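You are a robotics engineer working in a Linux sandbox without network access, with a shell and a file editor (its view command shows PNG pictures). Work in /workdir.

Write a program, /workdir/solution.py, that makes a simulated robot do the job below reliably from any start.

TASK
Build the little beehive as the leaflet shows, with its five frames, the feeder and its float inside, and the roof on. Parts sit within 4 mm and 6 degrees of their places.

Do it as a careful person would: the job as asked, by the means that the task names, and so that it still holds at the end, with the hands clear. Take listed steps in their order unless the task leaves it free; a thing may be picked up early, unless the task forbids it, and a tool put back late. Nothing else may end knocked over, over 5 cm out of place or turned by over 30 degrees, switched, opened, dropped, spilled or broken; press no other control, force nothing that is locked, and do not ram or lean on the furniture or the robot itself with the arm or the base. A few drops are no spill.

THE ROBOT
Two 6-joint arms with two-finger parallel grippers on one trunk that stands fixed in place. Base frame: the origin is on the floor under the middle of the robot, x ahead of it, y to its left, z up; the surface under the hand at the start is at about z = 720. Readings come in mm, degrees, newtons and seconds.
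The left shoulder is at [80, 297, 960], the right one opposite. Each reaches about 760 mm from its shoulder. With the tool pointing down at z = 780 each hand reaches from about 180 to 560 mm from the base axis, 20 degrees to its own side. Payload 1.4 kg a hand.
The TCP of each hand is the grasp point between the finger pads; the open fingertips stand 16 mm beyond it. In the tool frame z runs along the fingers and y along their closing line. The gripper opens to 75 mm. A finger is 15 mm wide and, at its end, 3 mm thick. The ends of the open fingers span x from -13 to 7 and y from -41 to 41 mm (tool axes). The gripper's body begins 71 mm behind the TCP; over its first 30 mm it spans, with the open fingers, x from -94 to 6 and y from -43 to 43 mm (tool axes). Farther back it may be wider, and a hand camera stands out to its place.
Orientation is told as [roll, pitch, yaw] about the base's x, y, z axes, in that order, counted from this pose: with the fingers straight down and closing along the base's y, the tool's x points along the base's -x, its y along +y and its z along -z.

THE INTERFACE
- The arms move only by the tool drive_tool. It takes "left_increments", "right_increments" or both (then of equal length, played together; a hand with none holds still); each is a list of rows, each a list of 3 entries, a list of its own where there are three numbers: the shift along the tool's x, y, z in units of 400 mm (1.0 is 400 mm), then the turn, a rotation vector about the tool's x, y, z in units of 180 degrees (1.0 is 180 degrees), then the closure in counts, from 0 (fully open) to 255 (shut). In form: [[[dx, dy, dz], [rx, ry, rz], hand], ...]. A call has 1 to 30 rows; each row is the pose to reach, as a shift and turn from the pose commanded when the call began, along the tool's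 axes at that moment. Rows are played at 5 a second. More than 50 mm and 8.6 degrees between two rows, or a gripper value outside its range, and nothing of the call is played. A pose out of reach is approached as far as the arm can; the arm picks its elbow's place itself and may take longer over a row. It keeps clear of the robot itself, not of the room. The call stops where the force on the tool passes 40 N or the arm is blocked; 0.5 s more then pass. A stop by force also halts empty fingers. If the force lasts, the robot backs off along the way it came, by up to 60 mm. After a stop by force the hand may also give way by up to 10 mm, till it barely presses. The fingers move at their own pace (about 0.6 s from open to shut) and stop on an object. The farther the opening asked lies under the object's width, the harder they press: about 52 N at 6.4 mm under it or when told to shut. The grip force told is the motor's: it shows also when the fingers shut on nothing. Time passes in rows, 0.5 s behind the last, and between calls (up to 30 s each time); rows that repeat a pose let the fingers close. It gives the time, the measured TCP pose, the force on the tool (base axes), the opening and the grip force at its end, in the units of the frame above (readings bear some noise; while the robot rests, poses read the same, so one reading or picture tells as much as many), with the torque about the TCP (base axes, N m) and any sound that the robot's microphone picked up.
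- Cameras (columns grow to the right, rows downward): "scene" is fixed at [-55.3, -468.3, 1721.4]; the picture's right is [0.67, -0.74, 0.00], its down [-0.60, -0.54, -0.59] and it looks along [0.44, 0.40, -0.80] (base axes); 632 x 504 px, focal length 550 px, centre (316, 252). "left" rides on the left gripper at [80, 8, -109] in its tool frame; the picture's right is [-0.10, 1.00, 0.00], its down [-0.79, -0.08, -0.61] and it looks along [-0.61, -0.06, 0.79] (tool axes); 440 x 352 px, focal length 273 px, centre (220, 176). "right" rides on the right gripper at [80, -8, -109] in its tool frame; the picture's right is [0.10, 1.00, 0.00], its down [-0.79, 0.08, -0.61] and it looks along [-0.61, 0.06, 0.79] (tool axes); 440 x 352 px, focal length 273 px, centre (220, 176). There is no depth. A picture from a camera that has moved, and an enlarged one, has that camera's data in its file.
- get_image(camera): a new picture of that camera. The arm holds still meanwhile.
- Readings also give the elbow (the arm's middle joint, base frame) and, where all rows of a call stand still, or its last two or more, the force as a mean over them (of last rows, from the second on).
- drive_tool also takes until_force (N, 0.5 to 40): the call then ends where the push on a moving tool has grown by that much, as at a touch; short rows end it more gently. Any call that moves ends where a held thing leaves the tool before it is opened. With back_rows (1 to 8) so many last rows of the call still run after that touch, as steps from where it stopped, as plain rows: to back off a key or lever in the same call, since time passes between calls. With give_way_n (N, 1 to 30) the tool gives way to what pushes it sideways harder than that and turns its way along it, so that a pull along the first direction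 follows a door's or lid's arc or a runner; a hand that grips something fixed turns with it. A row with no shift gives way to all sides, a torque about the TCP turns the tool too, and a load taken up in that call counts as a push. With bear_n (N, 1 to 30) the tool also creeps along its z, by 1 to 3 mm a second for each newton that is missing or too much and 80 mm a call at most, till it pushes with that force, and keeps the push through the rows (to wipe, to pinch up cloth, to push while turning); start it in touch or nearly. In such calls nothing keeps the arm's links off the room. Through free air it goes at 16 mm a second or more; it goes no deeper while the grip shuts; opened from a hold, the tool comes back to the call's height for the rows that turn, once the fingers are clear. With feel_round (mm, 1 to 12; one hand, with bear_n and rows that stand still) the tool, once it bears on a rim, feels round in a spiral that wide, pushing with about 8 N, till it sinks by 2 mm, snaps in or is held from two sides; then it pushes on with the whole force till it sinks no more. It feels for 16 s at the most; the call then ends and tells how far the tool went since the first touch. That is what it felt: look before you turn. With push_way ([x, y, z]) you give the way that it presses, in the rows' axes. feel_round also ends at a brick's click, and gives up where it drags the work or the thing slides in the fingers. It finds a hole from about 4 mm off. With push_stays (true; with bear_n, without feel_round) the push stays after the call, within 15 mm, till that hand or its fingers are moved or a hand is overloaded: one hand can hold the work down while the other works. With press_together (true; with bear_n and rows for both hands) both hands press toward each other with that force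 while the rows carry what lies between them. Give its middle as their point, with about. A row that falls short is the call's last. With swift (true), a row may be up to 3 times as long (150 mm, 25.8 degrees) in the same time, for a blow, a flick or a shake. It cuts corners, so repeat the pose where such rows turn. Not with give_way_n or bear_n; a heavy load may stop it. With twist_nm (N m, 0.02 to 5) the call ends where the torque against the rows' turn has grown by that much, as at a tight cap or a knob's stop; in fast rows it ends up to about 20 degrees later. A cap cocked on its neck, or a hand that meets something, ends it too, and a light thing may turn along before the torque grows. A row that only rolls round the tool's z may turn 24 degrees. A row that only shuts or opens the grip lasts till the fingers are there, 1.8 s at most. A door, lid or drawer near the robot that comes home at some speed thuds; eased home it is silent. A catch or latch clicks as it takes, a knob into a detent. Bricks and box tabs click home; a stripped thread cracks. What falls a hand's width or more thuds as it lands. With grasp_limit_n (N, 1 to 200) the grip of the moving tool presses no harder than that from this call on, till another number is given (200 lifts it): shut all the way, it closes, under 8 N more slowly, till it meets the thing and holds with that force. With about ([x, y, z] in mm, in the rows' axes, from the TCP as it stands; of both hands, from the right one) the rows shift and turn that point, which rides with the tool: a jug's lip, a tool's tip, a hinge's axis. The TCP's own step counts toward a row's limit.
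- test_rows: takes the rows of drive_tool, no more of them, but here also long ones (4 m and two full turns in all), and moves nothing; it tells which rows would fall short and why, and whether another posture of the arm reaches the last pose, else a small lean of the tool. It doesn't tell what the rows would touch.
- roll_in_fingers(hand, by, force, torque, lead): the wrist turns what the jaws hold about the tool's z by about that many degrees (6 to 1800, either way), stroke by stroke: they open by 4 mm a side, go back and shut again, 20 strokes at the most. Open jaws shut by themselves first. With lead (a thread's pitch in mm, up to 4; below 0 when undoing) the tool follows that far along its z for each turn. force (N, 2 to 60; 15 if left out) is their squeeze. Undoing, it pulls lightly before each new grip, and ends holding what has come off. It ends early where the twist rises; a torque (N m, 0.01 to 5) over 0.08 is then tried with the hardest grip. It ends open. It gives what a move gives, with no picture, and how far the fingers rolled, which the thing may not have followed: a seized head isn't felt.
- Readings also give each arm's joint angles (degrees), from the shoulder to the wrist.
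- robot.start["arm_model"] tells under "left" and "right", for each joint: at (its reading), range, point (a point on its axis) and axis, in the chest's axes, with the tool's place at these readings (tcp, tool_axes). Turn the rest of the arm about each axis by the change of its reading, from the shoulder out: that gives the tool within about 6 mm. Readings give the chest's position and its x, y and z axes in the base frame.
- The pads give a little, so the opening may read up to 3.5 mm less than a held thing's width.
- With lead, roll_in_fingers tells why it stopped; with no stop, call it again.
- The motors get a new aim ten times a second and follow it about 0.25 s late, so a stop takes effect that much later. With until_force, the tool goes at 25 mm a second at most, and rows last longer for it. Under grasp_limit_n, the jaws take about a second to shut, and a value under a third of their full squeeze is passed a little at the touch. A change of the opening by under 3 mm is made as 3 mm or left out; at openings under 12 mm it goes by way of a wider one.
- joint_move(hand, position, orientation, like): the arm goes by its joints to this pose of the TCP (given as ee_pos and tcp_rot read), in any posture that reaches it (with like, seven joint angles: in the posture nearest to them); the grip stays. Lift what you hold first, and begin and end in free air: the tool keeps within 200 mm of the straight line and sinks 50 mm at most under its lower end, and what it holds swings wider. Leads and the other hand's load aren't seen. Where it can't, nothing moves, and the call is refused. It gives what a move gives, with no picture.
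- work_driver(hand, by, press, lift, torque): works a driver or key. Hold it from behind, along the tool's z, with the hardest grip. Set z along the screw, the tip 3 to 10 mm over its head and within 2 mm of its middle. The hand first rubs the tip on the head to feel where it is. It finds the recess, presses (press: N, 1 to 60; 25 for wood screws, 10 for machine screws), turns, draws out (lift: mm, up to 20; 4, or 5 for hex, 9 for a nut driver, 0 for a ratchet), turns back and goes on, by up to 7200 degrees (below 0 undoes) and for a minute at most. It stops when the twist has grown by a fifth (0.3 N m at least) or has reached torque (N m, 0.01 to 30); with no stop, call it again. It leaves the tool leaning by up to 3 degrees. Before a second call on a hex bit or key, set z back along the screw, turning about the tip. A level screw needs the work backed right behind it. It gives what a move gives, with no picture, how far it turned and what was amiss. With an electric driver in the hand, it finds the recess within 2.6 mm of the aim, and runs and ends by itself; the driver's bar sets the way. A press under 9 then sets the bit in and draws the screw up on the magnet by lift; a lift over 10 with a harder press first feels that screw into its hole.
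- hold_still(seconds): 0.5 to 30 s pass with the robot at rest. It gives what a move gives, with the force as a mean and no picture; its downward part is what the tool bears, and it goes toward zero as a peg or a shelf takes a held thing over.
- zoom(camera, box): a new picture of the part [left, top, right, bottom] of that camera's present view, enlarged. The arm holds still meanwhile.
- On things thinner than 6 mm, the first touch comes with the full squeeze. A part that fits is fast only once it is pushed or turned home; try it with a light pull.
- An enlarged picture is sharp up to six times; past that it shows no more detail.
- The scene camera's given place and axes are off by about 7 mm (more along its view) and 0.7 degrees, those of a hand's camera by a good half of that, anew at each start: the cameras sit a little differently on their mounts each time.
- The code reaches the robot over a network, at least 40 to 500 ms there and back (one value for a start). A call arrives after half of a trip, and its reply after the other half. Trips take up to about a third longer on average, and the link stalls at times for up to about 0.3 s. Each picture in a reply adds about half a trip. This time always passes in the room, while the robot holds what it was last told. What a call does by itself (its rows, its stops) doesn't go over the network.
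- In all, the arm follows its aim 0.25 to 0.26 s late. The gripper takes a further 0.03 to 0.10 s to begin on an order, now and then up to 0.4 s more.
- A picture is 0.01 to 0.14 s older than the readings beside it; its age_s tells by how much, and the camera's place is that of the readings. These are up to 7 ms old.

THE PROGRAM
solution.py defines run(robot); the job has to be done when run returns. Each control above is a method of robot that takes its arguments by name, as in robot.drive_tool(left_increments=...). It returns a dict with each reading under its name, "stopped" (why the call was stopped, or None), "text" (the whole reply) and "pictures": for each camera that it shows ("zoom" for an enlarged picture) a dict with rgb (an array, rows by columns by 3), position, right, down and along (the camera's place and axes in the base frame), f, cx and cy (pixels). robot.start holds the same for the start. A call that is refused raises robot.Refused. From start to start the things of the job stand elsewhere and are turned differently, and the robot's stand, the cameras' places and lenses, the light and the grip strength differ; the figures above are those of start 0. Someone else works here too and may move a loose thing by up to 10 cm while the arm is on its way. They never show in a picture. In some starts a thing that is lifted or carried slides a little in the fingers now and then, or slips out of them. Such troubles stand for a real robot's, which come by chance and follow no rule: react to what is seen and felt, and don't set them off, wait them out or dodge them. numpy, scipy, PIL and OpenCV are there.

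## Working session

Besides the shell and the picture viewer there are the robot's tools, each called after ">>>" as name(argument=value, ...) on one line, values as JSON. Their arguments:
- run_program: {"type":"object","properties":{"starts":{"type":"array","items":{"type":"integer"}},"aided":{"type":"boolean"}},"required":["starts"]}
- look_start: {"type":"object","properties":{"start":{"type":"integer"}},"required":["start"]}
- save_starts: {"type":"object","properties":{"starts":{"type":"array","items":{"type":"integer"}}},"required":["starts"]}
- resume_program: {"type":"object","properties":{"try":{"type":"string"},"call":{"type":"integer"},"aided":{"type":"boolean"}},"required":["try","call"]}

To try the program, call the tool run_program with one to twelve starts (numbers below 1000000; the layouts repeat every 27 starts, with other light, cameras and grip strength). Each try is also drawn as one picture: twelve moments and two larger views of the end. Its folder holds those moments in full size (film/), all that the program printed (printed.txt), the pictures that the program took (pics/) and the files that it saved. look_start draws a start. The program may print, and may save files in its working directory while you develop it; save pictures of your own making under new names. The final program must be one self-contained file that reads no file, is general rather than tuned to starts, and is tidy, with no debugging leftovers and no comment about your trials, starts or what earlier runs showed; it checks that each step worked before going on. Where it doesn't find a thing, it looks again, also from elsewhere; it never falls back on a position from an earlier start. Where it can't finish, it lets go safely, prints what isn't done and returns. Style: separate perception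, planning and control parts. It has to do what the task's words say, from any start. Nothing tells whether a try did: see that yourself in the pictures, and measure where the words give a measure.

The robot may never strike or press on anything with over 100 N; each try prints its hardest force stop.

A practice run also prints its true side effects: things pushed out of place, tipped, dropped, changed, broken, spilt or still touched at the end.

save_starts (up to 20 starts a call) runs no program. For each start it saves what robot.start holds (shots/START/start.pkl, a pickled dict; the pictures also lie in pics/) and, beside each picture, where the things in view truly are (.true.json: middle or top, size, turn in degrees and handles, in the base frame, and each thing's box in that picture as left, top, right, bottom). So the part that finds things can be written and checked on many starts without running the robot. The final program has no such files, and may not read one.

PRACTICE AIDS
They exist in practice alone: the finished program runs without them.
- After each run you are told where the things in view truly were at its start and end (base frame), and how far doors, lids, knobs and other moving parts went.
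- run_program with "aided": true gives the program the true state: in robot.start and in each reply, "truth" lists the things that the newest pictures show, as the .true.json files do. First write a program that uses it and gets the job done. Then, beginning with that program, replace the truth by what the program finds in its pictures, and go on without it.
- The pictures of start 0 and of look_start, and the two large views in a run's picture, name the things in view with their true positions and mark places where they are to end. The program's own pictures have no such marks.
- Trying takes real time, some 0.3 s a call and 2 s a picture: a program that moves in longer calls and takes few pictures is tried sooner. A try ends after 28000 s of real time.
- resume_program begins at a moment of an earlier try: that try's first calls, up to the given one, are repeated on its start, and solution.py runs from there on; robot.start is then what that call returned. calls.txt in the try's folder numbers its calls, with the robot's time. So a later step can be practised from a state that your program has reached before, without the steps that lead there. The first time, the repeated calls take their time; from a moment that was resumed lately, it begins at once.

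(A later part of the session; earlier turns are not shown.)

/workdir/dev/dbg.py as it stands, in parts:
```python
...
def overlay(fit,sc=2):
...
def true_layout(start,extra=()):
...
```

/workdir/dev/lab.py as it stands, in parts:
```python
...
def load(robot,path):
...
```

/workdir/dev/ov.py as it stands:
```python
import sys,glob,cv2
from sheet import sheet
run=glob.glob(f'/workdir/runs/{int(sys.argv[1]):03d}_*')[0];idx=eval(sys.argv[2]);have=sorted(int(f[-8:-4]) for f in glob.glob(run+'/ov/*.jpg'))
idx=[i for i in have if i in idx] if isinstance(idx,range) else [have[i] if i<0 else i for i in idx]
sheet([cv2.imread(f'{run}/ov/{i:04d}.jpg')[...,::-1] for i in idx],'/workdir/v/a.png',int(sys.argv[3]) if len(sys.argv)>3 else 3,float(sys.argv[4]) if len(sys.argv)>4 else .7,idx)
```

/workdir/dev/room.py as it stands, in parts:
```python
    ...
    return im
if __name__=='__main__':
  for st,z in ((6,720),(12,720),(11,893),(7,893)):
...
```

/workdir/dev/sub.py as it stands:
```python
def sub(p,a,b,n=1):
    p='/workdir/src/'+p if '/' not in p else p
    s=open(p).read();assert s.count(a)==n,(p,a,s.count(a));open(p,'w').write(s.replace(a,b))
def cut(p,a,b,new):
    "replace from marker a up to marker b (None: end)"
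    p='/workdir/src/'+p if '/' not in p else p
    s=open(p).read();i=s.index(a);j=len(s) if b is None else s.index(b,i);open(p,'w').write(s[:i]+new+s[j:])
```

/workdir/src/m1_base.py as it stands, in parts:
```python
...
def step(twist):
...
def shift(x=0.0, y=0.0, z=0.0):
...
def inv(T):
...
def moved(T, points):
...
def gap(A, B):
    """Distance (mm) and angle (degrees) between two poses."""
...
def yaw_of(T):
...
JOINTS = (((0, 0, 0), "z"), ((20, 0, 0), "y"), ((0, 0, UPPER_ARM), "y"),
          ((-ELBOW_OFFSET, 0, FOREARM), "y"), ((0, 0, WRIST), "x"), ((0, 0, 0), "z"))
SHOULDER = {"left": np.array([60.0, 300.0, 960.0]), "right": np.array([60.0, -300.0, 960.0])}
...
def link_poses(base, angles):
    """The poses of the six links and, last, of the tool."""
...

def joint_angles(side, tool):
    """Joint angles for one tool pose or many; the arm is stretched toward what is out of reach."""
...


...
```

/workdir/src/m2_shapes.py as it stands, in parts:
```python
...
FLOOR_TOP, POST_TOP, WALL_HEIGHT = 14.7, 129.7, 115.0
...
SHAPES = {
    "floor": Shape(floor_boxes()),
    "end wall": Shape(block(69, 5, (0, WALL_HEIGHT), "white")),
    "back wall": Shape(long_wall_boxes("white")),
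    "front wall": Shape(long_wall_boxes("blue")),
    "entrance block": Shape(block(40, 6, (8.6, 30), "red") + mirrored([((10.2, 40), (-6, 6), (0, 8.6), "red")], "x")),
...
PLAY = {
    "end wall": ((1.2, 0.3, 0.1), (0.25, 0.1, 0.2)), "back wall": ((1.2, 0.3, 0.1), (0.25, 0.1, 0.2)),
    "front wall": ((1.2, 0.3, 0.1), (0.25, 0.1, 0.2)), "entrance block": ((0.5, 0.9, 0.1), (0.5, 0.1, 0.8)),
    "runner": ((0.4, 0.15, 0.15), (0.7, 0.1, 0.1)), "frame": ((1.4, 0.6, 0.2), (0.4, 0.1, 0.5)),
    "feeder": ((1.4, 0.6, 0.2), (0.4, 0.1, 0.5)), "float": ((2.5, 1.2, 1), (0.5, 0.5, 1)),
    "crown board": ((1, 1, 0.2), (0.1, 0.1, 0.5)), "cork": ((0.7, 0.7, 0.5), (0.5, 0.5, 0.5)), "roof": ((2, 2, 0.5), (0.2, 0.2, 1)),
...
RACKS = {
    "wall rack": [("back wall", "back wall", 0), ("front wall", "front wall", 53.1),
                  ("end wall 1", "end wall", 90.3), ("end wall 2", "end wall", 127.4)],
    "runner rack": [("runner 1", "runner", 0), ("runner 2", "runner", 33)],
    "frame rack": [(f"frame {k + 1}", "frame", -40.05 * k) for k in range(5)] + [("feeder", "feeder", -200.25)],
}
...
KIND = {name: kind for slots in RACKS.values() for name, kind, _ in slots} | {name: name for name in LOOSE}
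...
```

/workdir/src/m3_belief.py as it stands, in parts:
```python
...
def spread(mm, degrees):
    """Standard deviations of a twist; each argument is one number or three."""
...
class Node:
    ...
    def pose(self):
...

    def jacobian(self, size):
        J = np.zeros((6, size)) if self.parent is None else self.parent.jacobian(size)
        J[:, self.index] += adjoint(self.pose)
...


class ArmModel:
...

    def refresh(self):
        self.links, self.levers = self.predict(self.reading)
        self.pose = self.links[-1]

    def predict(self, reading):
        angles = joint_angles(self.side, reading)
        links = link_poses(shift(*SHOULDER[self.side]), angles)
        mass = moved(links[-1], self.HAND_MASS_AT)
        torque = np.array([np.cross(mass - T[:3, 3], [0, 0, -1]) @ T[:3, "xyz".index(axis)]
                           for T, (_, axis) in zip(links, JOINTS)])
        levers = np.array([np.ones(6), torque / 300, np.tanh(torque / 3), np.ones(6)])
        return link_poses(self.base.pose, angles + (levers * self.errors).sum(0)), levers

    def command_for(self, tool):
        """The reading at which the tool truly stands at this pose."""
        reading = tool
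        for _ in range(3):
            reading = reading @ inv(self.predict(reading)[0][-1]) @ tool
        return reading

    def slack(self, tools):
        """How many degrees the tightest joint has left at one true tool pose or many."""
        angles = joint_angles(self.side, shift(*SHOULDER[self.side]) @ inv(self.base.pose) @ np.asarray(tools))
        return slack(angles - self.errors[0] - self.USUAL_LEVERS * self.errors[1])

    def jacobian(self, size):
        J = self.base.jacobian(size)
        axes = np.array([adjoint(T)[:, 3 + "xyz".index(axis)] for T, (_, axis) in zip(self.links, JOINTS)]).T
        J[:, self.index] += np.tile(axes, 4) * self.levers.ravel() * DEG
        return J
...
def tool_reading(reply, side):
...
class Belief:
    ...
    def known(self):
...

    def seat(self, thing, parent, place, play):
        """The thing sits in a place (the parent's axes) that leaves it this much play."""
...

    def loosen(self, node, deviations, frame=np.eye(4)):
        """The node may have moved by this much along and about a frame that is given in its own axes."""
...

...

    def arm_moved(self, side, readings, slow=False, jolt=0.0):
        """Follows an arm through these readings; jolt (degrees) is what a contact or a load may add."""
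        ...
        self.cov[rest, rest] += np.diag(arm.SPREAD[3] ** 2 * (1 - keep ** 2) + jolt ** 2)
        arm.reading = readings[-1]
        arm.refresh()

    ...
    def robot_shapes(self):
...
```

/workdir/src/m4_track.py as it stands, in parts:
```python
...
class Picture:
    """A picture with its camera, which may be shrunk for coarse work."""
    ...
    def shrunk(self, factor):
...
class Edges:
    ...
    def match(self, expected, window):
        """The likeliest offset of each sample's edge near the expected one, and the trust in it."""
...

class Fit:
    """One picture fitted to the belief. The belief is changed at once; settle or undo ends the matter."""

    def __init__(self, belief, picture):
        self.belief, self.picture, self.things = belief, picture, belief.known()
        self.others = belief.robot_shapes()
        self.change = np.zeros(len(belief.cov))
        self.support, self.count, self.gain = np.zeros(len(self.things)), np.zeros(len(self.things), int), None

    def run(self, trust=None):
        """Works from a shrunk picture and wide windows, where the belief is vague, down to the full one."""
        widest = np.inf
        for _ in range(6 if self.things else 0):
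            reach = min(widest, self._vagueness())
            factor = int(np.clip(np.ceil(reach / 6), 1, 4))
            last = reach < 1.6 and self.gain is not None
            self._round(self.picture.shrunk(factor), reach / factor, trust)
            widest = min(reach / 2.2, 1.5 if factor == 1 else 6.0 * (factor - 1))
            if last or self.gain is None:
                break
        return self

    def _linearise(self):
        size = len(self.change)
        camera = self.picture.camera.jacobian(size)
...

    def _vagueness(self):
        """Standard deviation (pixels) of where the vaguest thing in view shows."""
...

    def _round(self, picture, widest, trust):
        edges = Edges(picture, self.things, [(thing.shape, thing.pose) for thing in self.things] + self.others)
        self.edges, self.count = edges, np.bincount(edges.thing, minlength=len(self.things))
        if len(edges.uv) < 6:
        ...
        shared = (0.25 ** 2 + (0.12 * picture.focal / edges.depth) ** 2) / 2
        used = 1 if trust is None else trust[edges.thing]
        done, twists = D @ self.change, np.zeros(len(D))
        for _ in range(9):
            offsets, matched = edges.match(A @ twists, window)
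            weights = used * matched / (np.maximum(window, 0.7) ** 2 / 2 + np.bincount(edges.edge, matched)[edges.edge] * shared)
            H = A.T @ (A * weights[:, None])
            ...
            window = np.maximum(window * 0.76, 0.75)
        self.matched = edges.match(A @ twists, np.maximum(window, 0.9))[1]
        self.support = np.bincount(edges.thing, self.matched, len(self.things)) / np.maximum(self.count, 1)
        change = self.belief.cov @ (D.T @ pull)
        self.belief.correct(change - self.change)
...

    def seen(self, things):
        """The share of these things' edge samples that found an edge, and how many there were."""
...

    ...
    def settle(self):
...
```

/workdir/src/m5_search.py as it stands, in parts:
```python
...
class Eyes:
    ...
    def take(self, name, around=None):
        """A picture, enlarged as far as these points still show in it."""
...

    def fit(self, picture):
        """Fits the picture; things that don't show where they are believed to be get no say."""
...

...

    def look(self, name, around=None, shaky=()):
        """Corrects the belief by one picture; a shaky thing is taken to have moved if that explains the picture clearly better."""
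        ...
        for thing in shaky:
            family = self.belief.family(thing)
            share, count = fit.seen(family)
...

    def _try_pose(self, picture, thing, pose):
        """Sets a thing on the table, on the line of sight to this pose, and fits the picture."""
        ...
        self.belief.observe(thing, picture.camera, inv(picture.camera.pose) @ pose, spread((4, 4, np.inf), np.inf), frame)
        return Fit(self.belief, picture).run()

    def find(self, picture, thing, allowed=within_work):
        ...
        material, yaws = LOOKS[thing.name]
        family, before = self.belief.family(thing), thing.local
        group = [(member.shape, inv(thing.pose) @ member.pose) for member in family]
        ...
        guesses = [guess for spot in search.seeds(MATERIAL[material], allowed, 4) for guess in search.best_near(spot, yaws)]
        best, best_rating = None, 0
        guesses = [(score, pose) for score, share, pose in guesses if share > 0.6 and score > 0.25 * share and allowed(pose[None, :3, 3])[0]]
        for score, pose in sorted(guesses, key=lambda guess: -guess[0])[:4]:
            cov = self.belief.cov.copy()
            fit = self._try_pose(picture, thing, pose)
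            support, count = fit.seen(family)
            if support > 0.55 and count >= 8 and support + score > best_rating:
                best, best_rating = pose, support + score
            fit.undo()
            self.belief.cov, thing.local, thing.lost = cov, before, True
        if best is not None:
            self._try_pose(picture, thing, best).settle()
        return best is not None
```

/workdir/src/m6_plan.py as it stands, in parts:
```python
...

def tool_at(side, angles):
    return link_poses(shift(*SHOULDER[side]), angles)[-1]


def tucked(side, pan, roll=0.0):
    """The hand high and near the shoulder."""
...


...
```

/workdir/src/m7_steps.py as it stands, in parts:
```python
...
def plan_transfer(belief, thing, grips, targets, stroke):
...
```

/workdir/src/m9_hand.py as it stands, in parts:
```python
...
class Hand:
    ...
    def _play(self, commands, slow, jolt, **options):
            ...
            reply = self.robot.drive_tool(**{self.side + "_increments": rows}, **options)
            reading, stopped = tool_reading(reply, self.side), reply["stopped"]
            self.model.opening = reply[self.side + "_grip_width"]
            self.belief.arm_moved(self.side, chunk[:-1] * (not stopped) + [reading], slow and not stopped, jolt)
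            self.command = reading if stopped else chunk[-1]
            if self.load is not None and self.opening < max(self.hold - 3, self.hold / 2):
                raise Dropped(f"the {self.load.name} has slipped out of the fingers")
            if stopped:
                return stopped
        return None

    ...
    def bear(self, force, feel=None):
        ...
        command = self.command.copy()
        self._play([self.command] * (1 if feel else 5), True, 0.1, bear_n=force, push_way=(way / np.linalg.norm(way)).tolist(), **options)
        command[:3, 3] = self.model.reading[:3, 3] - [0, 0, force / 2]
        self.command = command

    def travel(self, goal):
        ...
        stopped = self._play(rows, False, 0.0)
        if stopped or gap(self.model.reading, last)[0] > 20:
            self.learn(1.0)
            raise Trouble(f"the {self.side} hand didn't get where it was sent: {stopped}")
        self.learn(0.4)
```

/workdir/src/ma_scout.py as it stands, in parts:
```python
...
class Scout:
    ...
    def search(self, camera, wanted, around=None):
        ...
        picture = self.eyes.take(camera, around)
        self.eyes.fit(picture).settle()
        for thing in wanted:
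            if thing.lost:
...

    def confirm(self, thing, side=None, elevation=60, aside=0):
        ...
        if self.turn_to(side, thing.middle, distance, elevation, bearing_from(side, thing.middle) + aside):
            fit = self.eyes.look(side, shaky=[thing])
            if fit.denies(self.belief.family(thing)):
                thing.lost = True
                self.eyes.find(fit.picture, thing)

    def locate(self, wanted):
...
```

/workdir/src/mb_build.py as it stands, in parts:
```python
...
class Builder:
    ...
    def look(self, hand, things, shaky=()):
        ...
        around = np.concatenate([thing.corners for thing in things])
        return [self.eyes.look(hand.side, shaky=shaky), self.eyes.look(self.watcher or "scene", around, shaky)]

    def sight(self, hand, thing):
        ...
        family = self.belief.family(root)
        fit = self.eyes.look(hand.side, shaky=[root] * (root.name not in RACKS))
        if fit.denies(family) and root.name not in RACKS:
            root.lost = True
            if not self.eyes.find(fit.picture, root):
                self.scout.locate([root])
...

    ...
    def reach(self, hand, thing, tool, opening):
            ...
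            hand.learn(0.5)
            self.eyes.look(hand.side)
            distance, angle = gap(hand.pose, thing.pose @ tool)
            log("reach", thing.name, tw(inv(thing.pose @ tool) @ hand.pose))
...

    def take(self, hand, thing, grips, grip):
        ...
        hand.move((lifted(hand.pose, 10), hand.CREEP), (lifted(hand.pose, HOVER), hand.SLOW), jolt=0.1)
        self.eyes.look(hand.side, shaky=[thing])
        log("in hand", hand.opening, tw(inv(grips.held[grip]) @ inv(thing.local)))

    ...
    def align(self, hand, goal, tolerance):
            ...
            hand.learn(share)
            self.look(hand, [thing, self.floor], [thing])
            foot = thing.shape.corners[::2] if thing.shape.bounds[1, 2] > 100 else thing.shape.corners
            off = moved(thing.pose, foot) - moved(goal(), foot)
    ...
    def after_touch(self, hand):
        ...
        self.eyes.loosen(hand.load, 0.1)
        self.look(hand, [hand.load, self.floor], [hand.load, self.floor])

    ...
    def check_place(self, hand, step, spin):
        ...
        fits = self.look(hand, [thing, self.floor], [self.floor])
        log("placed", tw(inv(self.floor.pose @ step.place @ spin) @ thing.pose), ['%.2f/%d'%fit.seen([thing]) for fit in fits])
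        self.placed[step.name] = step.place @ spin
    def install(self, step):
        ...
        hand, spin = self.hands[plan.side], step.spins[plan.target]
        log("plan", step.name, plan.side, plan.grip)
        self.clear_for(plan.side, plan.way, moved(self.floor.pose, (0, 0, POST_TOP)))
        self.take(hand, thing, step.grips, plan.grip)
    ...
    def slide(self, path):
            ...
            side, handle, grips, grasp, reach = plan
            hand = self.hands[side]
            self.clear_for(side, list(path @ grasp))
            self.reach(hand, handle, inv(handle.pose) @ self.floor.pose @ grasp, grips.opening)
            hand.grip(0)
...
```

```bash
cd /workdir; cut -c1-130 runs/020_start2/printed.txt | head -28 | sed 's/  */ /g'; tail -8 runs/020_start2/looks.txt | cut -c1-300; cd dev;  python3 ov.py 20 "[519,520,522,523,528,529,564,565,568,569,578,582]" 4 0.55
```

```text
459 replay off [array([-0.81, 0.41, 0.02, 0.03, -0.09, 0.16]), array([ 0.29, 0.4 , -0.83, -0.09, 0.07, -0.07])]
459 == checkpoint frame 5 t=246
459 plan frame 5 right 7
466 reach frame 5 [ 0.02 1.08 0.12 -0.17 0. 0.1 ]
469 moved frame 5 0.58/89 -> 0.74/84
469 in hand 13.1 [ 4.47 0.26 -1.15 0.96 3.52 0.06]
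476 align [ 0.05 0.36 -1.27 0.18 0.3 0.01] 0.28
479 align [ 1.11 -0.12 2.24 -0.4 0.2 0.48] 0.25
481 moved frame 5 0.25/45 -> 0.69/46
482 align [ 3.53 -0.34 8.79 -0.05 -3.87 -0.43] 0.49
485 align [-2.41 -0.89 4.21 -0.24 -0.19 -0.17] 0.35
488 align [-3.66 0.07 -3.68 -0.06 0.55 -0.1 ] 0.31
491 pushed [-2.78 -0.09 2.91 -0.11 -0.29 -0.1 ]
494 down [-3.67 0.62 1.75 0.14 -0.11 -0.2 ]
498 placed [ 2.75 0.9 0.09 0.03 -0.09 -1.52] ['0.54/75', '0.76/61']
498 == checkpoint feeder t=348
498 plan feeder right 7
504 reach feeder [1.51 0.19 0.56 0.12 0.31 0.37]
507 in hand 21.3 [ 3.06 0.46 -0.3 0.44 1.18 0.27]
511 moved feeder 0.43/91 -> 0.67/90
514 align [-0.37 1.63 -1.61 0.44 0.24 0.25] 0.29
517 align [ 1.09 -0.6 0.66 -0.16 -0.1 0.36] 0.24
520 align [ 1.3 -0.51 0.9 0.01 -0.26 0.19] 0.26
523 moved feeder 0.46/73 -> 0.70/72
523 align [-1.15 -0.42 2.82 0.08 1.06 0.11] 1.98
526 align [-3.85 0.54 -5.3 -0.06 1.16 0.55] 0.48
529 align [-1.2 1.06 -7.08 -0.15 0.95 0.05] 0.48
532 moved feeder 0.31/67 -> 0.59/72
577 left camera 273 crown board:0.83/354
578 drive left 4 [448.6, 743.3, 747.9] [-4.1, -3.2, 0.6] 34.0  []
579 left camera 273 crown board:0.83/345
580 drive left 3 [449.3, 744.2, 748.2] [-1.0, -0.3, -0.1] 13.6  []
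581 drive left 8 [445.7, 741.3, 779.7] [-0.2, 0.3, -2.9] 13.6  []
582 left camera 273 crown board:0.79/332
583 drive left 30 [445.1, 743.2, 865.6] [1.5, 1.9, -2.5] 13.6  []
584 drive left 1 [447.4, 749.4, 836.3] [-5.5, -6.8, -0.1] 13.6  [][ WARN:0@0.027] global loadsave.cpp:275 findDecoder imread_('/workdir/runs/020_start2/ov/0578.jpg'): can't open/read file: check file path/integrity
Traceback (most recent call last):
  File "/workdir/dev/ov.py", line 5, in <module>
    sheet([cv2.imread(f'{run}/ov/{i:04d}.jpg')[...,::-1] for i in idx],'/workdir/v/a.png',int(sys.argv[3]) if len(sys.argv)>3 else 3,float(sys.argv[4]) if len(sys.argv)>4 else .7,idx)
           ~~~~~~~~~~~~~~~~~~~~~~~~~~~~~~~~~~~^^^^^^^^^^
TypeError: 'NoneType' object is not subscriptable
```

View /workdir/v/a.png

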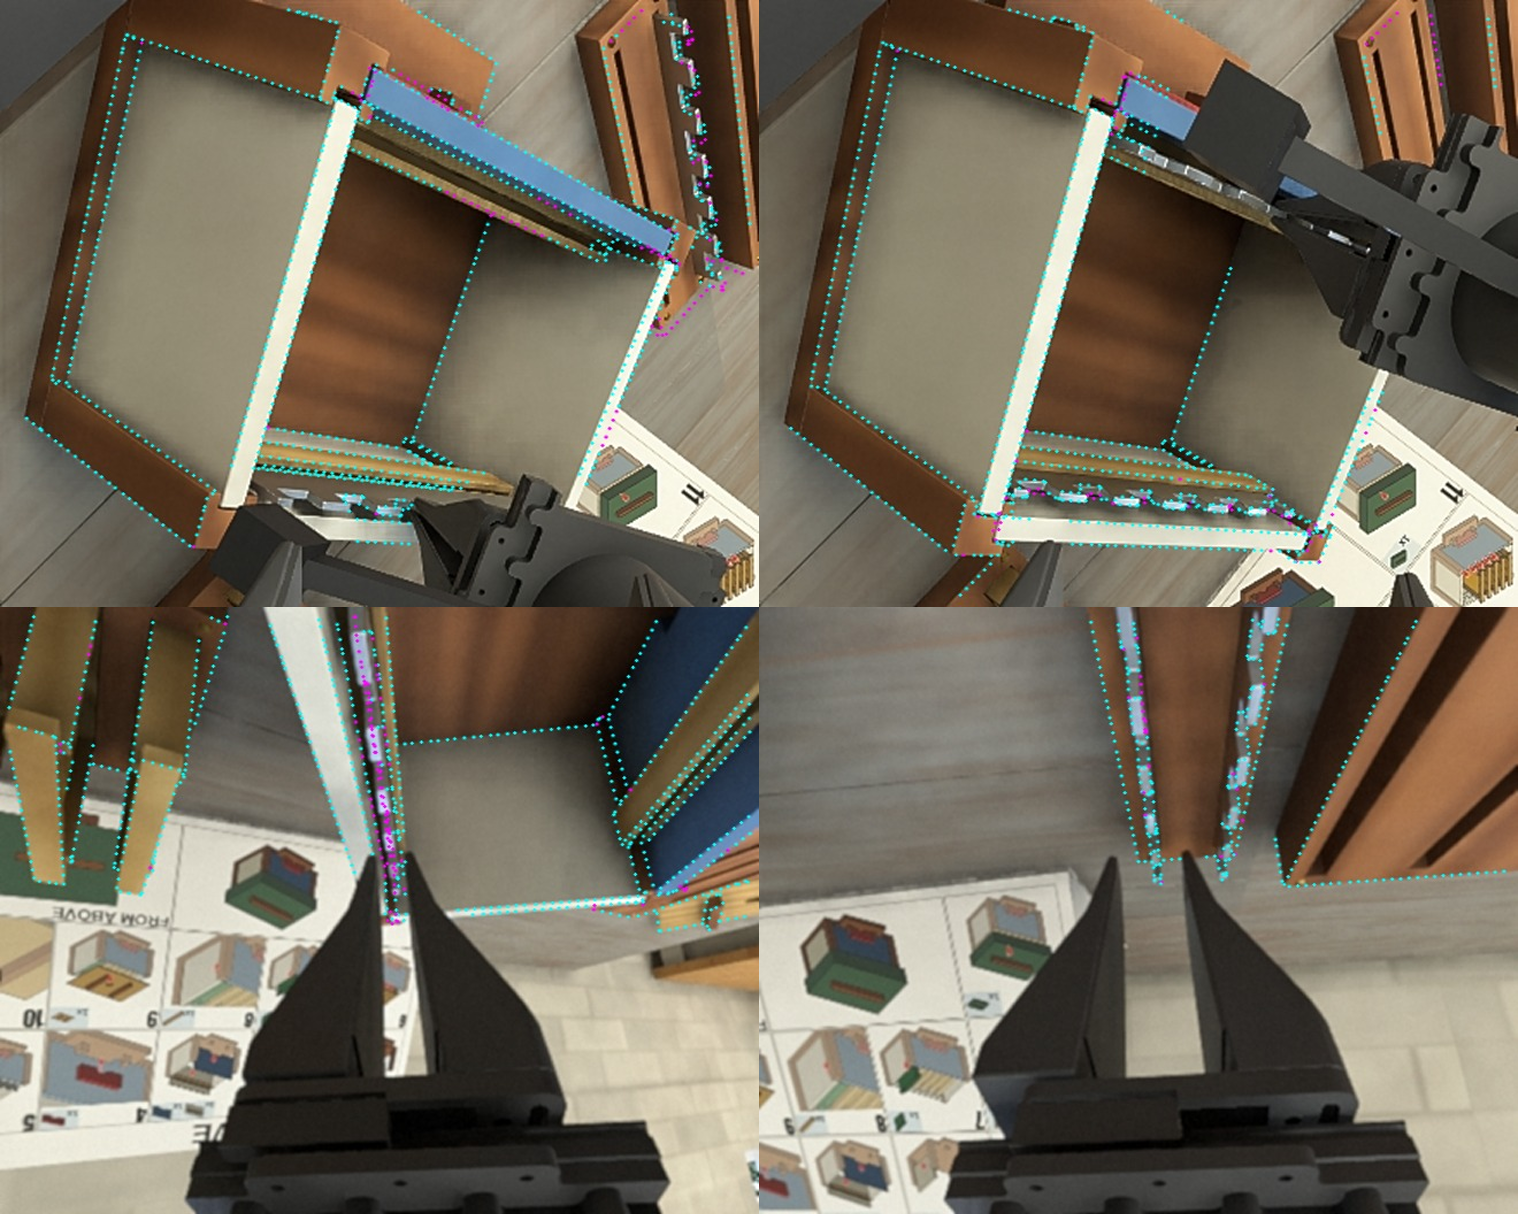

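```bash
cd /workdir/dev; sed -i 's/\[have\[i\] if i<0 else i for i in idx\]/[have[i] if i<0 else min(have,key=lambda h:abs(h-i-.1)) for i in idx]/' ov.py; python3 ov.py 20 "[469,510,511,519,523,528,529,565]" 4 0.58
```

```text
(no output)
```

View /workdir/v/a.png

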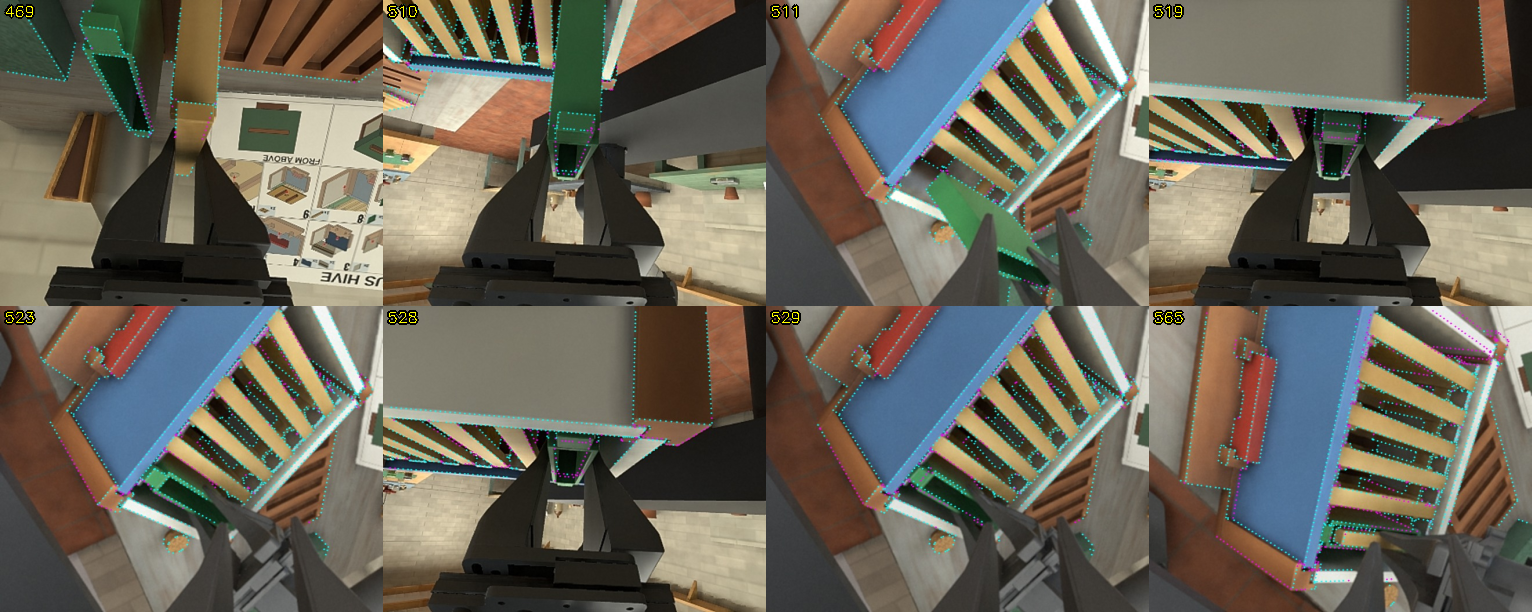

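```bash
cd /workdir/dev; python3 - <<'E'
from lab import *
n,B=pickle.load(open(f'/workdir/runs/020_start2/cp569.pkl','rb'))
for t in B.belief.things.values(): t.shape=SHAPES[KIND.get(t.name,t.name)]
s=STEPS[14];th=B.belief.things[s.name]
p=plan_transfer(B.belief,th,s.grips,B.floor.pose@s.entry@s.spins,s.stroke);arm=B.belief.arms[p.side]
for T in p.way[::3]+p.way[-2:]:
    c=arm.command_for(T);print(c[:3,3],joint_angles(p.side,c),'%.1f'%arm.slack(T))
E
tail -3 ../runs/020_start2/calls.txt
```

```text
[446.62 741.41 748.28] [ 47.6   68.4   53.6   28.24  -6.92 -10.43] 13.9
[446.69 740.58 828.1 ] [ 47.53  62.24  47.18  40.86  -6.95 -10.48] 10.6
[457.64 752.21 893.92] [ 47.51  71.87  13.76  64.61  -6.97 -10.5 ] 3.2
[413.74 704.21 936.28] [ 48.07  44.49  55.04  51.    -5.04 -10.05] 14.6
[392.25 678.44 987.34] [48.51 36.19 57.2  57.39 -3.16 -9.68] 15.7
[ 364.31  647.06 1031.32] [49.2  27.08 61.1  62.87 -1.16 -9.1 ] 17.6
[ 331.14  611.16 1066.73] [50.21 17.35 66.35 67.66  1.01 -8.24] 20.3
[ 294.12  571.99 1092.44] [51.7   7.19 72.61 71.96  3.4  -6.94] 16.3
[ 254.82  530.92 1107.73] [53.94 -3.22 79.56 75.97  6.13 -4.98] 12.3
[ 244.21  491.92 1104.54] [51.9  -9.95 85.99 77.44  9.2   0.12] 10.8
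[ 288.39  450.78 1081.44] [39.26 -9.08 90.66 73.67 12.11  9.57] 14.6
[ 324.96  399.1  1057.26] [26.54 -7.99 95.36 69.34 15.14 18.88] 18.9
[ 351.5   337.99 1032.19] [13.8  -6.53 99.92 64.44 18.3  28.06] 23.8
[ 365.53  269.19 1006.53] [  1.07  -4.57 104.18  58.99  21.58  37.15] 29.3
[366.66 220.29 969.29] [ -7.36  -2.79 111.2   50.52  23.84  43.19] 37.8
[366.44 220.35 909.45] [ -7.36  -0.18 122.58  36.49  23.84  43.19] 48.4
[366.44 220.36 889.54] [ -7.35   1.46 125.77  31.63  23.84  43.2 ] 49.0
[366.46 220.33 869.64] [ -7.36   3.5  128.66  26.67  23.84  43.19] 46.1
582 850.5 s get_image
583 852.2 s drive_tool
584 853.1 s drive_tool
```

```bash
cd /workdir/dev; python3 - <<'E'
from sub import *
cut('m3_belief.py','    def refresh(self):','    def jacobian(self, size):\n        J = self.base','''    def refresh(self):
        angles = joint_angles(self.side, self.reading)
        self.levers = self._levers(angles)
        self.links = link_poses(self.base.pose, angles + (self.levers * self.errors).sum(0))
        self.pose = self.links[-1]

    def _levers(self, angles):
        """How much each kind of error counts in each joint in this posture."""
        links = link_poses(np.eye(4), angles)
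        mass = moved(links[-1], self.HAND_MASS_AT)
        torque = np.array([(mass - T[:3, 3])[:2] @ T[1::-1, "xyz".index(axis)].dot(np.diag([1, -1])) for T, (_, axis) in zip(links, JOINTS)])
        return np.array([np.ones(6), torque / 300, np.tanh(torque / 3), np.ones(6)])

    def _true_angles(self, tools):
        return joint_angles(self.side, shift(*SHOULDER[self.side]) @ inv(self.base.pose) @ np.asarray(tools))

    def command_for(self, tool):
        """The reading at which the tool truly stands at this pose."""
        angles = true = self._true_angles(tool)
        for _ in range(2):
            angles = true - (self._levers(angles) * self.errors).sum(0)
        return tool_at(self.side, angles)

    def slack(self, tools):
        """How many degrees the tightest joint has left at one true tool pose or many."""
        true = self._true_angles(tools)
        return np.minimum(slack(true - self.errors[0] - self.USUAL_LEVERS * self.errors[1]), slack(true) + 3)

''')
cut('m6_plan.py','def tool_at(','def tucked','')
sub('m1_base.py','def joint_angles(side, tool):','''def tool_at(side, angles):
    return link_poses(shift(*SHOULDER[side]), angles)[-1]


def joint_angles(side, tool):''')
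sub('m3_belief.py','''    def arm_moved(self''','''    def snapshot(self):
        return (self.cov.copy(), [(node.parent, node.local, node.lost) for node in self.nodes],
                [arm.errors.copy() for arm in self.arms.values()])

    def restore(self, snapshot):
        self.cov = snapshot[0].copy()
        for node, state in zip(self.nodes, snapshot[1]):
            node.parent, node.local, node.lost = state
        for arm, errors in zip(self.arms.values(), snapshot[2]):
            arm.errors = errors.copy()
            arm.refresh()

    def arm_moved(self''')
sub('m9_hand.py','''            reading, stopped = tool_reading(reply, self.side), reply["stopped"]
''','''            reading, stopped = tool_reading(reply, self.side), reply["stopped"]
            if not stopped and "bear_n" not in options and gap(reading, chunk[-1])[0] > 22:
                stopped = "it fell short"
''')
sub('m9_hand.py','''        if stopped or gap(self.model.reading, last)[0] > 20:
            self.learn(1.0)
''','''        if stopped:
''')
sub('m9_hand.py','''        self._play([self.command] * (1 if feel else 5), True, 0.1, bear_n=force, push_way=(way / np.linalg.norm(way)).tolist(), **options)
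        command[:3, 3] = self.model.reading[:3, 3] - [0, 0, force / 2]
        self.command = command
''','''        if not self._play([self.command] * (1 if feel else 5), True, 0.1, bear_n=force, push_way=(way / np.linalg.norm(way)).tolist(), **options):
            command[:3, 3] = self.model.reading[:3, 3] - [0, 0, force / 2]
            self.command = command
''')
E
python3 - <<'E'
import sys;sys.path.insert(0,'/workdir/dev')
from lab import *
n,B=pickle.load(open(f'/workdir/runs/020_start2/cp569.pkl','rb'))
arm=B.belief.arms['left'];old=arm.levers.copy();p=arm.pose.copy();arm.refresh();print(np.abs(old-arm.levers).max(),gap(p,arm.pose),gap(arm.command_for(arm.pose),arm.reading))
E
```

```text
7.882583474838611e-15 (np.float64(0.0), np.float64(0.0)) (np.float64(0.0005521132960176126), np.float64(0.00017482548027619615))
```

```bash
cd /workdir/dev; python3 - <<'E'
from sub import *
cut('m4_track.py','class Fit:','    def _linearise','''class Fit:
    """Corrects the belief by one picture: from a shrunk one and wide windows, where it is vague, down to the full one."""

    def __init__(self, belief, picture, ignored=()):
        self.belief, self.picture, self.things = belief, picture, belief.known()
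        self.others = belief.robot_shapes()
        self.trust = np.array([thing not in ignored for thing in self.things])
        self.change, self.gain = np.zeros(len(belief.cov)), None
        self.found, self.count = np.zeros((2, len(self.things)))
        widest = np.inf
        for _ in range(6 if self.things else 0):
            reach = min(widest, self._vagueness())
            factor = int(np.clip(np.ceil(reach / 6), 1, 4))
            last = reach < 1.6 and self.gain is not None
            self._round(picture.shrunk(factor), reach / factor)
            widest = min(reach / 2.2, 1.5 if factor == 1 else 6.0 * (factor - 1))
            if last or self.gain is None:
                break
        if self.gain is not None:
            D, K = self.gain
            B = belief.cov @ D.T
            belief.cov -= B @ ((K + K.T) / 2) @ B.T

''')
sub('m4_track.py','def _round(self, picture, widest, trust):','def _round(self, picture, widest):')
sub('m4_track.py','self.edges, self.count = edges, np.bincount','self.count = np.bincount')
sub('m4_track.py','        used = 1 if trust is None else trust[edges.thing]\n','')
sub('m4_track.py','weights = used * matched / (np.maximum(window, 0.7) ** 2 / 2 + np.bincount(edges.edge, matched)[edges.edge] * shared)',
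 'variance = np.maximum(window, 0.7) ** 2 / 2 + np.bincount(edges.edge, matched)[edges.edge] * shared\n            weights = self.trust[edges.thing] * matched / variance')
cut('m4_track.py','        self.matched = edges.match','        change = self.belief','''        self.found = np.bincount(edges.thing, edges.match(A @ twists, np.maximum(window, 0.9))[1], len(self.things))
''')
cut('m4_track.py','    def seen(self, things):',None,'''
class Sight:
    """What some fitted pictures show."""

    def __init__(self, fits):
        self.fits = fits

    def seen(self, things):
        """The share of these things' edge samples that found an edge, and how many there were."""
        chosen = [(fit.found[k], fit.count[k]) for fit in self.fits for k, thing in enumerate(fit.things) if thing in things]
        found, count = np.sum(chosen + [(0, 0)], axis=0)
        return found / max(count, 1), count

    def shows(self, things):
        share, count = self.seen(things)
        return count >= 10 and share >= 0.5

    def denies(self, things):
        share, count = self.seen(things)
        return count >= 10 and share < 0.5
''')
cut('m5_search.py','    def fit(self, picture):','    def loosen','''    def _fit(self, picture):
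        """Fits the picture; things that don't show where they are believed to be get no say."""
        before = self.belief.snapshot()
        fit = Fit(self.belief, picture)
        doubtful = fit.found < 0.3 * fit.count
        if fit.count[doubtful].sum() <= 12:
            return fit
        self.belief.restore(before)
        return Fit(self.belief, picture, list(itertools.compress(fit.things, doubtful)))

''')
cut('m5_search.py','    def look(self, name','    def _try_pose','''    def explain(self, pictures, shaky=()):
        """Corrects the belief by pictures; a shaky thing is taken to have moved if that explains them clearly better."""
        before = self.belief.snapshot()
        sight = Sight([self._fit(picture) for picture in pictures])
        for thing in shaky:
            family = self.belief.family(thing)
            share, count = sight.seen(family)
            if count >= 10 and share < 0.72:
                after = self.belief.snapshot()
                self.belief.restore(before)
                self.loosen(thing, 1.0)
                loosened = self.belief.snapshot()
                other = Sight([self._fit(picture) for picture in pictures])
                if other.shows(family) and other.seen(family)[0] > share + 0.12 + 3 / count:
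                    log("moved", thing.name, "%.2f/%d ->" % (share, count), "%.2f/%d" % other.seen(family))
                    sight, before = other, loosened
                else:
                    self.belief.restore(after)
        return sight

    def look(self, name, shaky=()):
        return self.explain([self.take(name)], shaky)

''')
sub('m5_search.py','        return Fit(self.belief, picture).run()\n','        return Sight([Fit(self.belief, picture)])\n')
cut('m5_search.py','        best, best_rating = None, 0\n',None,'''        guesses = [(score, pose) for score, share, pose in guesses if share > 0.6 and score > 0.25 * share and allowed(pose[None, :3, 3])[0]]
        before = best = self.belief.snapshot()
        best_rating = 0
        for score, pose in sorted(guesses, key=lambda guess: -guess[0])[:4]:
            self.belief.restore(before)
            support, count = self._try_pose(picture, thing, pose).seen(family)
            if support > 0.55 and count >= 8 and support + score > best_rating:
                best, best_rating = self.belief.snapshot(), support + score
        self.belief.restore(best)
        return not thing.lost
''')
sub('m5_search.py','family, before = self.belief.family(thing), thing.local','family = self.belief.family(thing)')
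sub('m3_belief.py','    def seat(self','''    def lose(self, thing):
        thing.lost = True

    def seat(self''')
sub('m3_belief.py','def arm_moved(self, side, readings, slow=False, jolt=0.0):','def arm_moved(self, side, readings, opening, slow, jolt):')
sub('m3_belief.py','        arm.reading = readings[-1]\n','        arm.reading, arm.opening = readings[-1], opening\n')
sub('m9_hand.py','''            self.model.opening = reply[self.side + "_grip_width"]
            self.belief.arm_moved(self.side, chunk[:-1] * (not stopped) + [reading], slow and not stopped, jolt)
''','''            passed = [reading] if stopped else chunk[:-1] + [reading]
            self.belief.arm_moved(self.side, passed, reply[self.side + "_grip_width"], slow and not stopped, jolt)
''')
sub('ma_scout.py','        self.eyes.fit(picture).settle()\n','        self.eyes.explain([picture])\n')
sub('ma_scout.py','''            fit = self.eyes.look(side, shaky=[thing])
            if fit.denies(self.belief.family(thing)):
                thing.lost = True
                self.eyes.find(fit.picture, thing)
''','''            picture = self.eyes.take(side)
            if self.eyes.explain([picture], [thing]).denies(self.belief.family(thing)):
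                self.belief.lose(thing)
                self.eyes.find(picture, thing)
''')
sub('ma_scout.py','''        hand = self.hands[side]
        uv, depth =''','''        hand = self.hands[side]
        hand.grip(75)
        uv, depth =''')
sub('mb_build.py','''        return [self.eyes.look(hand.side, shaky=shaky), self.eyes.look(self.watcher or "scene", around, shaky)]''',
'''        return self.eyes.explain([self.eyes.take(hand.side), self.eyes.take(self.watcher or "scene", around)], shaky)''')
sub('mb_build.py','''        fit = self.eyes.look(hand.side, shaky=[root] * (root.name not in RACKS))
        if fit.denies(family) and root.name not in RACKS:
            root.lost = True
            if not self.eyes.find(fit.picture, root):''','''        picture = self.eyes.take(hand.side)
        if self.eyes.explain([picture], [root] * (root.name not in RACKS)).denies(family) and root.name not in RACKS:
            self.belief.lose(root)
            if not self.eyes.find(picture, root):''')
sub('mb_build.py',"['%.2f/%d'%fit.seen([thing]) for fit in fits])","'%.2f/%d'%fits.seen([thing]))")
sub('mb_build.py','            self.look(hand, [thing, self.floor], [thing])\n','            self.look(hand, [thing, self.floor])\n')
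sub('mb_build.py','self.look(hand, [hand.load, self.floor], [hand.load, self.floor])','self.look(hand, [hand.load, self.floor], [self.floor])')
sub('mb_build.py','        self.eyes.look(hand.side, shaky=[thing])\n        log("in hand"','        self.eyes.look(hand.side)\n        log("in hand"')
sub('mb_build.py','moved(self.floor.pose, (0, 0, POST_TOP)))','moved(self.floor.pose, (0, 0, POST_TOP + 20)))')
sub('mb_build.py','''        log("plan", step.name''','''        for name in self.placed:
            self.belief.loosen(self.belief.things[name], 0.4 * spread(*PLAY[KIND[name]]))
        log("plan", step.name''')
E
cat > lab.py <<'E'
"harness for experiments: logs calls, saves overlays, checkpoints, records belief operations for offline replay"
from dbg import *
import builtins,time,os,traceback,io
def log(*a): print(ROBOT[0].n,*[' '.join('%.1f'%v for v in x) if isinstance(x,np.ndarray) else x for x in a],flush=True)
builtins.log=log;builtins.tw=tw
from mb_build import *
READS=('_ee_pos','_tcp_rot','_force:','_ft_torque','_grip_width','_joint','_elbow','time:','chest','truth')
class Logged:
    def __init__(s,robot): s.r=robot;s.n=0;s.start=robot.start;s.Refused=robot.Refused;s.truth=[];s.pics=0
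    def __getattr__(s,k):
        f=getattr(s.r,k)
        def g(**a):
            s.n+=1;s.last=r=f(**a)
            if k=='drive_tool':
                s.truth=[];side='left' if 'left_increments' in a else 'right';extra=[l for l in r['text'].split('\n') if not any(w in l[:22] for w in READS) and l!=r['stopped']]
                with open('looks.txt','a') as o: print(s.n,'drive',side,len(a[side+'_increments']),r[side+'_ee_pos'],r[side+'_force'],r[side+'_grip_width'],r['stopped'] or '',extra,file=o)
                if r['stopped'] or extra: log('!!',(r['stopped'] or '')[:110],extra)
            else: s.truth+=r.get('truth') or []
            return r
        return g
ROBOT=[None];DEPTH=[0];LIVE=[True]
class Names(pickle.Pickler):
    def persistent_id(s,o):
        if isinstance(o,Node): return ('node',o.name)
        if isinstance(o,ArmModel): return ('arm',o.name)
        if isinstance(o,Picture): return ('pic',o.camera.name,cv2.imencode('.png',np.ascontiguousarray(o.rgb),[cv2.IMWRITE_PNG_COMPRESSION,1])[1].tobytes(),o.focal,tuple(o.centre),tuple(o.table_colour))
TRUE={'floor':'hive floor','end wall':'hive end wall','back wall':'hive back wall','front wall':'hive front wall','runner':'notched runner','frame':'comb frame','feeder':'syrup feeder','float':'feeder float','cork':'feed hole cork','roof':'hive roof'}
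def true_error(belief,thing,truth):
    "estimated minus true place of the thing's middle, counted from the floor's, in the thing's axes"
    out=[]
    for t in (thing,belief.things['floor']):
        c=[np.array(u['centre']) for u in truth if u['name']==TRUE.get(KIND[t.name],t.name)]
        if not c: return None
        out.append(min((t.middle-p for p in c),key=np.linalg.norm))
    return (out[0]-out[1])@thing.pose[:3,:3]
def pictures_seen(eyes,sight):
    n=ROBOT[0].n;os.makedirs('ov',exist_ok=True)
    for k,f in enumerate(sight.fits):
        m=n-len(sight.fits)+1+k
        cv2.imwrite(f'ov/{m:04d}.jpg',overlay(f,1.5 if f.picture.size[0]<500 else 1.0444)[...,::-1],[cv2.IMWRITE_JPEG_QUALITY,90])
        with open('looks.txt','a') as o: print(m,f.picture.camera.name,round(f.picture.focal),' '.join(f'{t.name}:{q/c:.2f}/{c}' for t,q,c in zip(f.things,f.found,f.count) if c>5),file=o)
def recorded(cls,name):
    f=getattr(cls,name)
    def g(self,*a,**k):
        top=LIVE[0] and ROBOT[0] and not DEPTH[0]
        if top:
            with open('ops.bin','ab') as o: Names(o).dump((ROBOT[0].n,cls.__name__,name,a,k,ROBOT[0].truth if name=='explain' else None))
        DEPTH[0]+=1
        try: r=f(self,*a,**k)
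        finally: DEPTH[0]-=1
        if top and name=='explain' and OVERLAYS[0]: pictures_seen(self,r)
        return r
    setattr(cls,name,g)
OVERLAYS=[True]
for n in 'put seat lose loosen attach observe arm_moved'.split(): recorded(Belief,n)
for n in 'explain find loosen'.split(): recorded(Eyes,n)
def start_no(): return int(os.getcwd().split('start')[-1].split('_')[0])
def wire(B,r):
    for o in (B.eyes,*B.hands.values()): o.robot=r
def save(B,name):
    r=ROBOT[0];wire(B,None);pickle.dump((r.n,B),open(f'cp{r.n}.pkl','wb'));wire(B,r);log('==',name,'t=%.0f'%(time.time()-T0[0]))
def checkpoint(run,call):
    n,B=pickle.load(open(glob.glob('/workdir/runs/%03d_*/cp%d.pkl'%(run,call))[0],'rb'))
    for t in B.belief.things.values(): t.shape=SHAPES[KIND.get(t.name,t.name)]
    return B
def load(robot,path):
    B=checkpoint(*path);r=ROBOT[0]=Logged(robot);r.n=path[1];wire(B,r);T0[0]=time.time()
    return B
T0=[time.time()]
def begin(robot,resume=None):
    if resume: return load(robot,resume)
    B=Builder(Logged(robot));ROBOT[0]=B.eyes.robot;save(B,'start');B.scout.survey()
    L=true_layout(start_no())
    log('survey',' '.join('%s %.0f/%.0f;'%(n,gap(L[n],B.belief.things[n].pose)[0],(yaw_of(inv(L[n])@B.belief.things[n].pose)+(90 if n!='floor' else 180))%(180 if n!='floor' else 360)-(90 if n!='floor' else 180)) for n in L))
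    return B
def main(robot,resume=None,until=None):
    B=begin(robot,resume)
    for k,s in enumerate(STEPS):
        if s.name in B.placed: continue
        save(B,s.name)
        if s.name==until: break
        B.do(k)
    return B
E
cat > replay.py <<'E'
"replays a run's belief operations with the present code: replay.py RUN [first call] [last call] [ov]"
from lab import *
def replay(run,first=0,last=10**9,each=None):
    d=glob.glob('/workdir/runs/%03d_*'%run)[0];LIVE[0]=False
    cps=sorted(int(f.split('cp')[-1][:-4]) for f in glob.glob(d+'/cp*.pkl'));c0=max([c for c in cps if c<=first] or cps[:1]);B=checkpoint(run,c0)
    nodes={n.name:n for n in B.belief.nodes}
    class U(pickle.Unpickler):
        def persistent_load(s,p):
            if p[0]=='pic': return (lambda:Picture(nodes[p[1]],cv2.imdecode(np.frombuffer(p[2],np.uint8),1),p[3],p[4],np.array(p[5],np.float32)))
            return nodes[p[1]] if p[0]=='node' else B.belief.arms[p[1]]
    real=lambda x:[real(y) for y in x] if isinstance(x,list) else x() if callable(x) and x.__name__=='<lambda>' else x
    o=open(d+'/ops.bin','rb');ROBOT[0]=type('R',(),{})
    while True:
        try: n,cls,name,a,k,truth=U(o).load()
        except EOFError: return B
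        if n<=c0 and c0: continue
        if n>last: return B
        ROBOT[0].n=n;r=getattr(B.belief if cls=='Belief' else B.eyes,name)(*real(list(a)),**k)
        if name=='explain' and each: each(B,n,r,truth)
if __name__=='__main__':
    errs=[];ov='ov' in sys.argv;quiet='q' in sys.argv;os.chdir('/tmp')
    def each(B,n,sight,truth):
        if ov: pictures_seen(B.eyes,sight)
        for t in B.belief.known():
            if isinstance(t.parent,ArmModel) and len(sight.fits)>1:
                e=true_error(B.belief,t,truth)
                if e is not None: errs.append(e)
                if not quiet: log(t.name,t.parent.name,e,'%.2f/%d'%sight.seen([t]),'hive %.2f/%d'%sight.seen(B.belief.family(B.floor)))
    replay(*[int(x) for x in sys.argv[1:] if x.isdigit()],each=each)
    if errs: e=np.abs(errs);print(len(e),'rms',np.sqrt((e**2).mean(0)),'max',e.max(0))
E
cd ..; cat > solution.py <<'E'
import sys; sys.path.insert(0,'/workdir/dev')
from lab import *
def run(robot): main(robot)
E
df -h /workdir | tail -1; du -sh runs
```

```text
/dev/vda        252G  2.2G   80G   3% /
586M	runs
```

>>> run_program(starts=[9], aided=true)

```text
start 9: the program crashed; ended at 811 s after 517 calls; force stops 5, the hardest at 43 N; side effects: hv feeder is still touched; picture: runs/021_start9/film.png
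truly, at the start (base frame, mm): hive floor middle [514.0, 162.0, 785.0], turned 105.0 degrees; hive end wall middle [475.0, 530.0, 785.0], turned -90.0 degrees; hive end wall middle [475.0, 493.0, 785.0], turned -90.0 degrees; hive front wall middle [475.0, 449.0, 785.0], turned 0.0 degrees; hive back wall middle [475.0, 396.0, 785.0], turned 0.0 degrees; notched runner middle [475.0, 353.0, 743.0], turned 0.0 degrees; notched runner middle [475.0, 320.0, 743.0], turned 0.0 degrees; comb frame middle [505.0, -22.0, 774.0], turned -90.0 degrees; comb frame middle [505.0, -62.0, 774.0], turned -90.0 degrees; comb frame middle [505.0, -102.0, 774.0], turned -90.0 degrees; comb frame middle [505.0, -142.0, 774.0], turned -90.0 degrees; comb frame middle [505.0, -182.0, 774.0], turned -90.0 degrees; syrup feeder middle [505.0, -222.0, 774.0], turned -90.0 degrees; entrance block middle [321.0, 479.0, 735.0], turned -152.0 degrees; crown board middle [415.0, 715.0, 734.0], turned 37.0 degrees; hive roof middle [551.0, -419.0, 754.0], turned 47.0 degrees
truly, at the end (base frame, mm): hive floor middle [441.0, 145.0, 785.0], turned -80.0 degrees; hive end wall middle [443.0, 253.0, 792.0], turned -80.0 degrees; hive end wall middle [480.0, 45.0, 792.0], turned -80.0 degrees; hive front wall middle [391.0, 138.0, 792.0], turned 100.0 degrees; hive back wall middle [529.0, 159.0, 792.0], turned -80.0 degrees; notched runner middle [395.0, 139.0, 828.0], turned -80.0 degrees; notched runner middle [525.0, 159.0, 828.0], turned 100.0 degrees; comb frame middle [448.0, 223.0, 795.0], turned -81.0 degrees; comb frame middle [454.0, 193.0, 795.0], turned -81.0 degrees; comb frame middle [459.0, 164.0, 795.0], turned -81.0 degrees; comb frame middle [464.0, 134.0, 795.0], turned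 -81.0 degrees; comb frame middle [468.0, 106.0, 795.0], turned -81.0 degrees; syrup feeder middle [467.0, 75.0, 844.0], turned -90.0 degrees; feeder float middle [319.0, -166.0, 726.0], turned 17.0 degrees; entrance block middle [374.0, 133.0, 750.0], turned 100.0 degrees; crown board middle [415.0, 715.0, 734.0], turned 37.0 degrees
38.4 1.5 -5.2 -6.3
497 !!  ['left_mean force: [-0.06, -0.12, 0.0]', 'right_mean force: [-0.68, -1.34, 6.33]', "right joints allow a turn about the tool's z of: [60.0, -180.0]", 'the right tool went since the first touch: [-0.4, -1.0, 0.6]', 'stops so far: 4, the hardest at 43 N']
499 felt -5.1 0.3 39.4 -0.9 -10.3 -8.5
500 !!  ["right joints allow a turn about the tool's z of: [70.0, -160.0]", 'stops so far: 4, the hardest at 43 N']
502 align 11.6 6.2 19.5 -0.7 -4.5 -2.5 0.50
503 !!  ["right joints allow a turn about the tool's z of: [70.0, -160.0]", 'stops so far: 4, the hardest at 43 N']
505 align 12.2 4.5 12.5 0.3 -3.3 -1.5 0.48
506 !!  ["right joints allow a turn about the tool's z of: [70.0, -160.0]", 'stops so far: 4, the hardest at 43 N']
508 align 12.2 3.2 10.9 0.3 -3.0 -1.6 0.46
509 !!  ["right joints allow a turn about the tool's z of: [70.0, -160.0]", 'stops so far: 4, the hardest at 43 N']
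511 align 11.0 4.4 9.7 0.6 -2.7 -1.1 0.54
512 !! stopped in row 2 (right hand): the force on the tool passed its limit at 40 N (the readings are from after the ["right joints allow a turn about the tool's z of: [70.0, -160.0]", 'stops so far: 5, the hardest at 43 N']
514 moved floor 0.35/1891 -> 0.78/1726
514 pushed -10.5 3.6 36.2 0.8 -6.2 -6.6
515 !!  ['left_mean force: [-0.02, 0.0, 0.06]', 'right_mean force: [-0.9, -0.94, 6.38]', "right joints allow a turn about the tool's z of: [70.0, -170.0]", 'the right tool went since the first touch: [-0.7, -0.5, 0.0]', 'stops so far: 5, the hardest at 43 N']
517 felt -9.6 4.5 36.0 1.8 -6.5 -9.1
Traceback (most recent call last):
  File "solution.py", line 3, in run
    def run(robot): main(robot)
                    ~~~~^^^^^^^
  File "/workdir/dev/lab.py", line 82, in main
    B.do(k)
    ~~~~^^^
  File "/workdir/src/mb_build.py", line 297, in do
    return self.install(STEPS[k])
           ~~~~~~~~~~~~^^^^^^^^^^
  File "/workdir/src/mb_build.py", line 230, in install
    self.set_in(hand, step, spin)
    ~~~~~~~~~~~^^^^^^^^^^^^^^^^^^
  File "/workdir/src/mb_build.py", line 192, in set_in
    self.pass_rim(hand, entry, rim)
    ~~~~~~~~~~~~~^^^^^^^^^^^^^^^^^^
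  File "/workdir/src/mb_build.py", line 162, in pass_rim
    raise Trouble(f"the {thing.name} won't go in")
m9_hand.Trouble: the feeder won't go in
```

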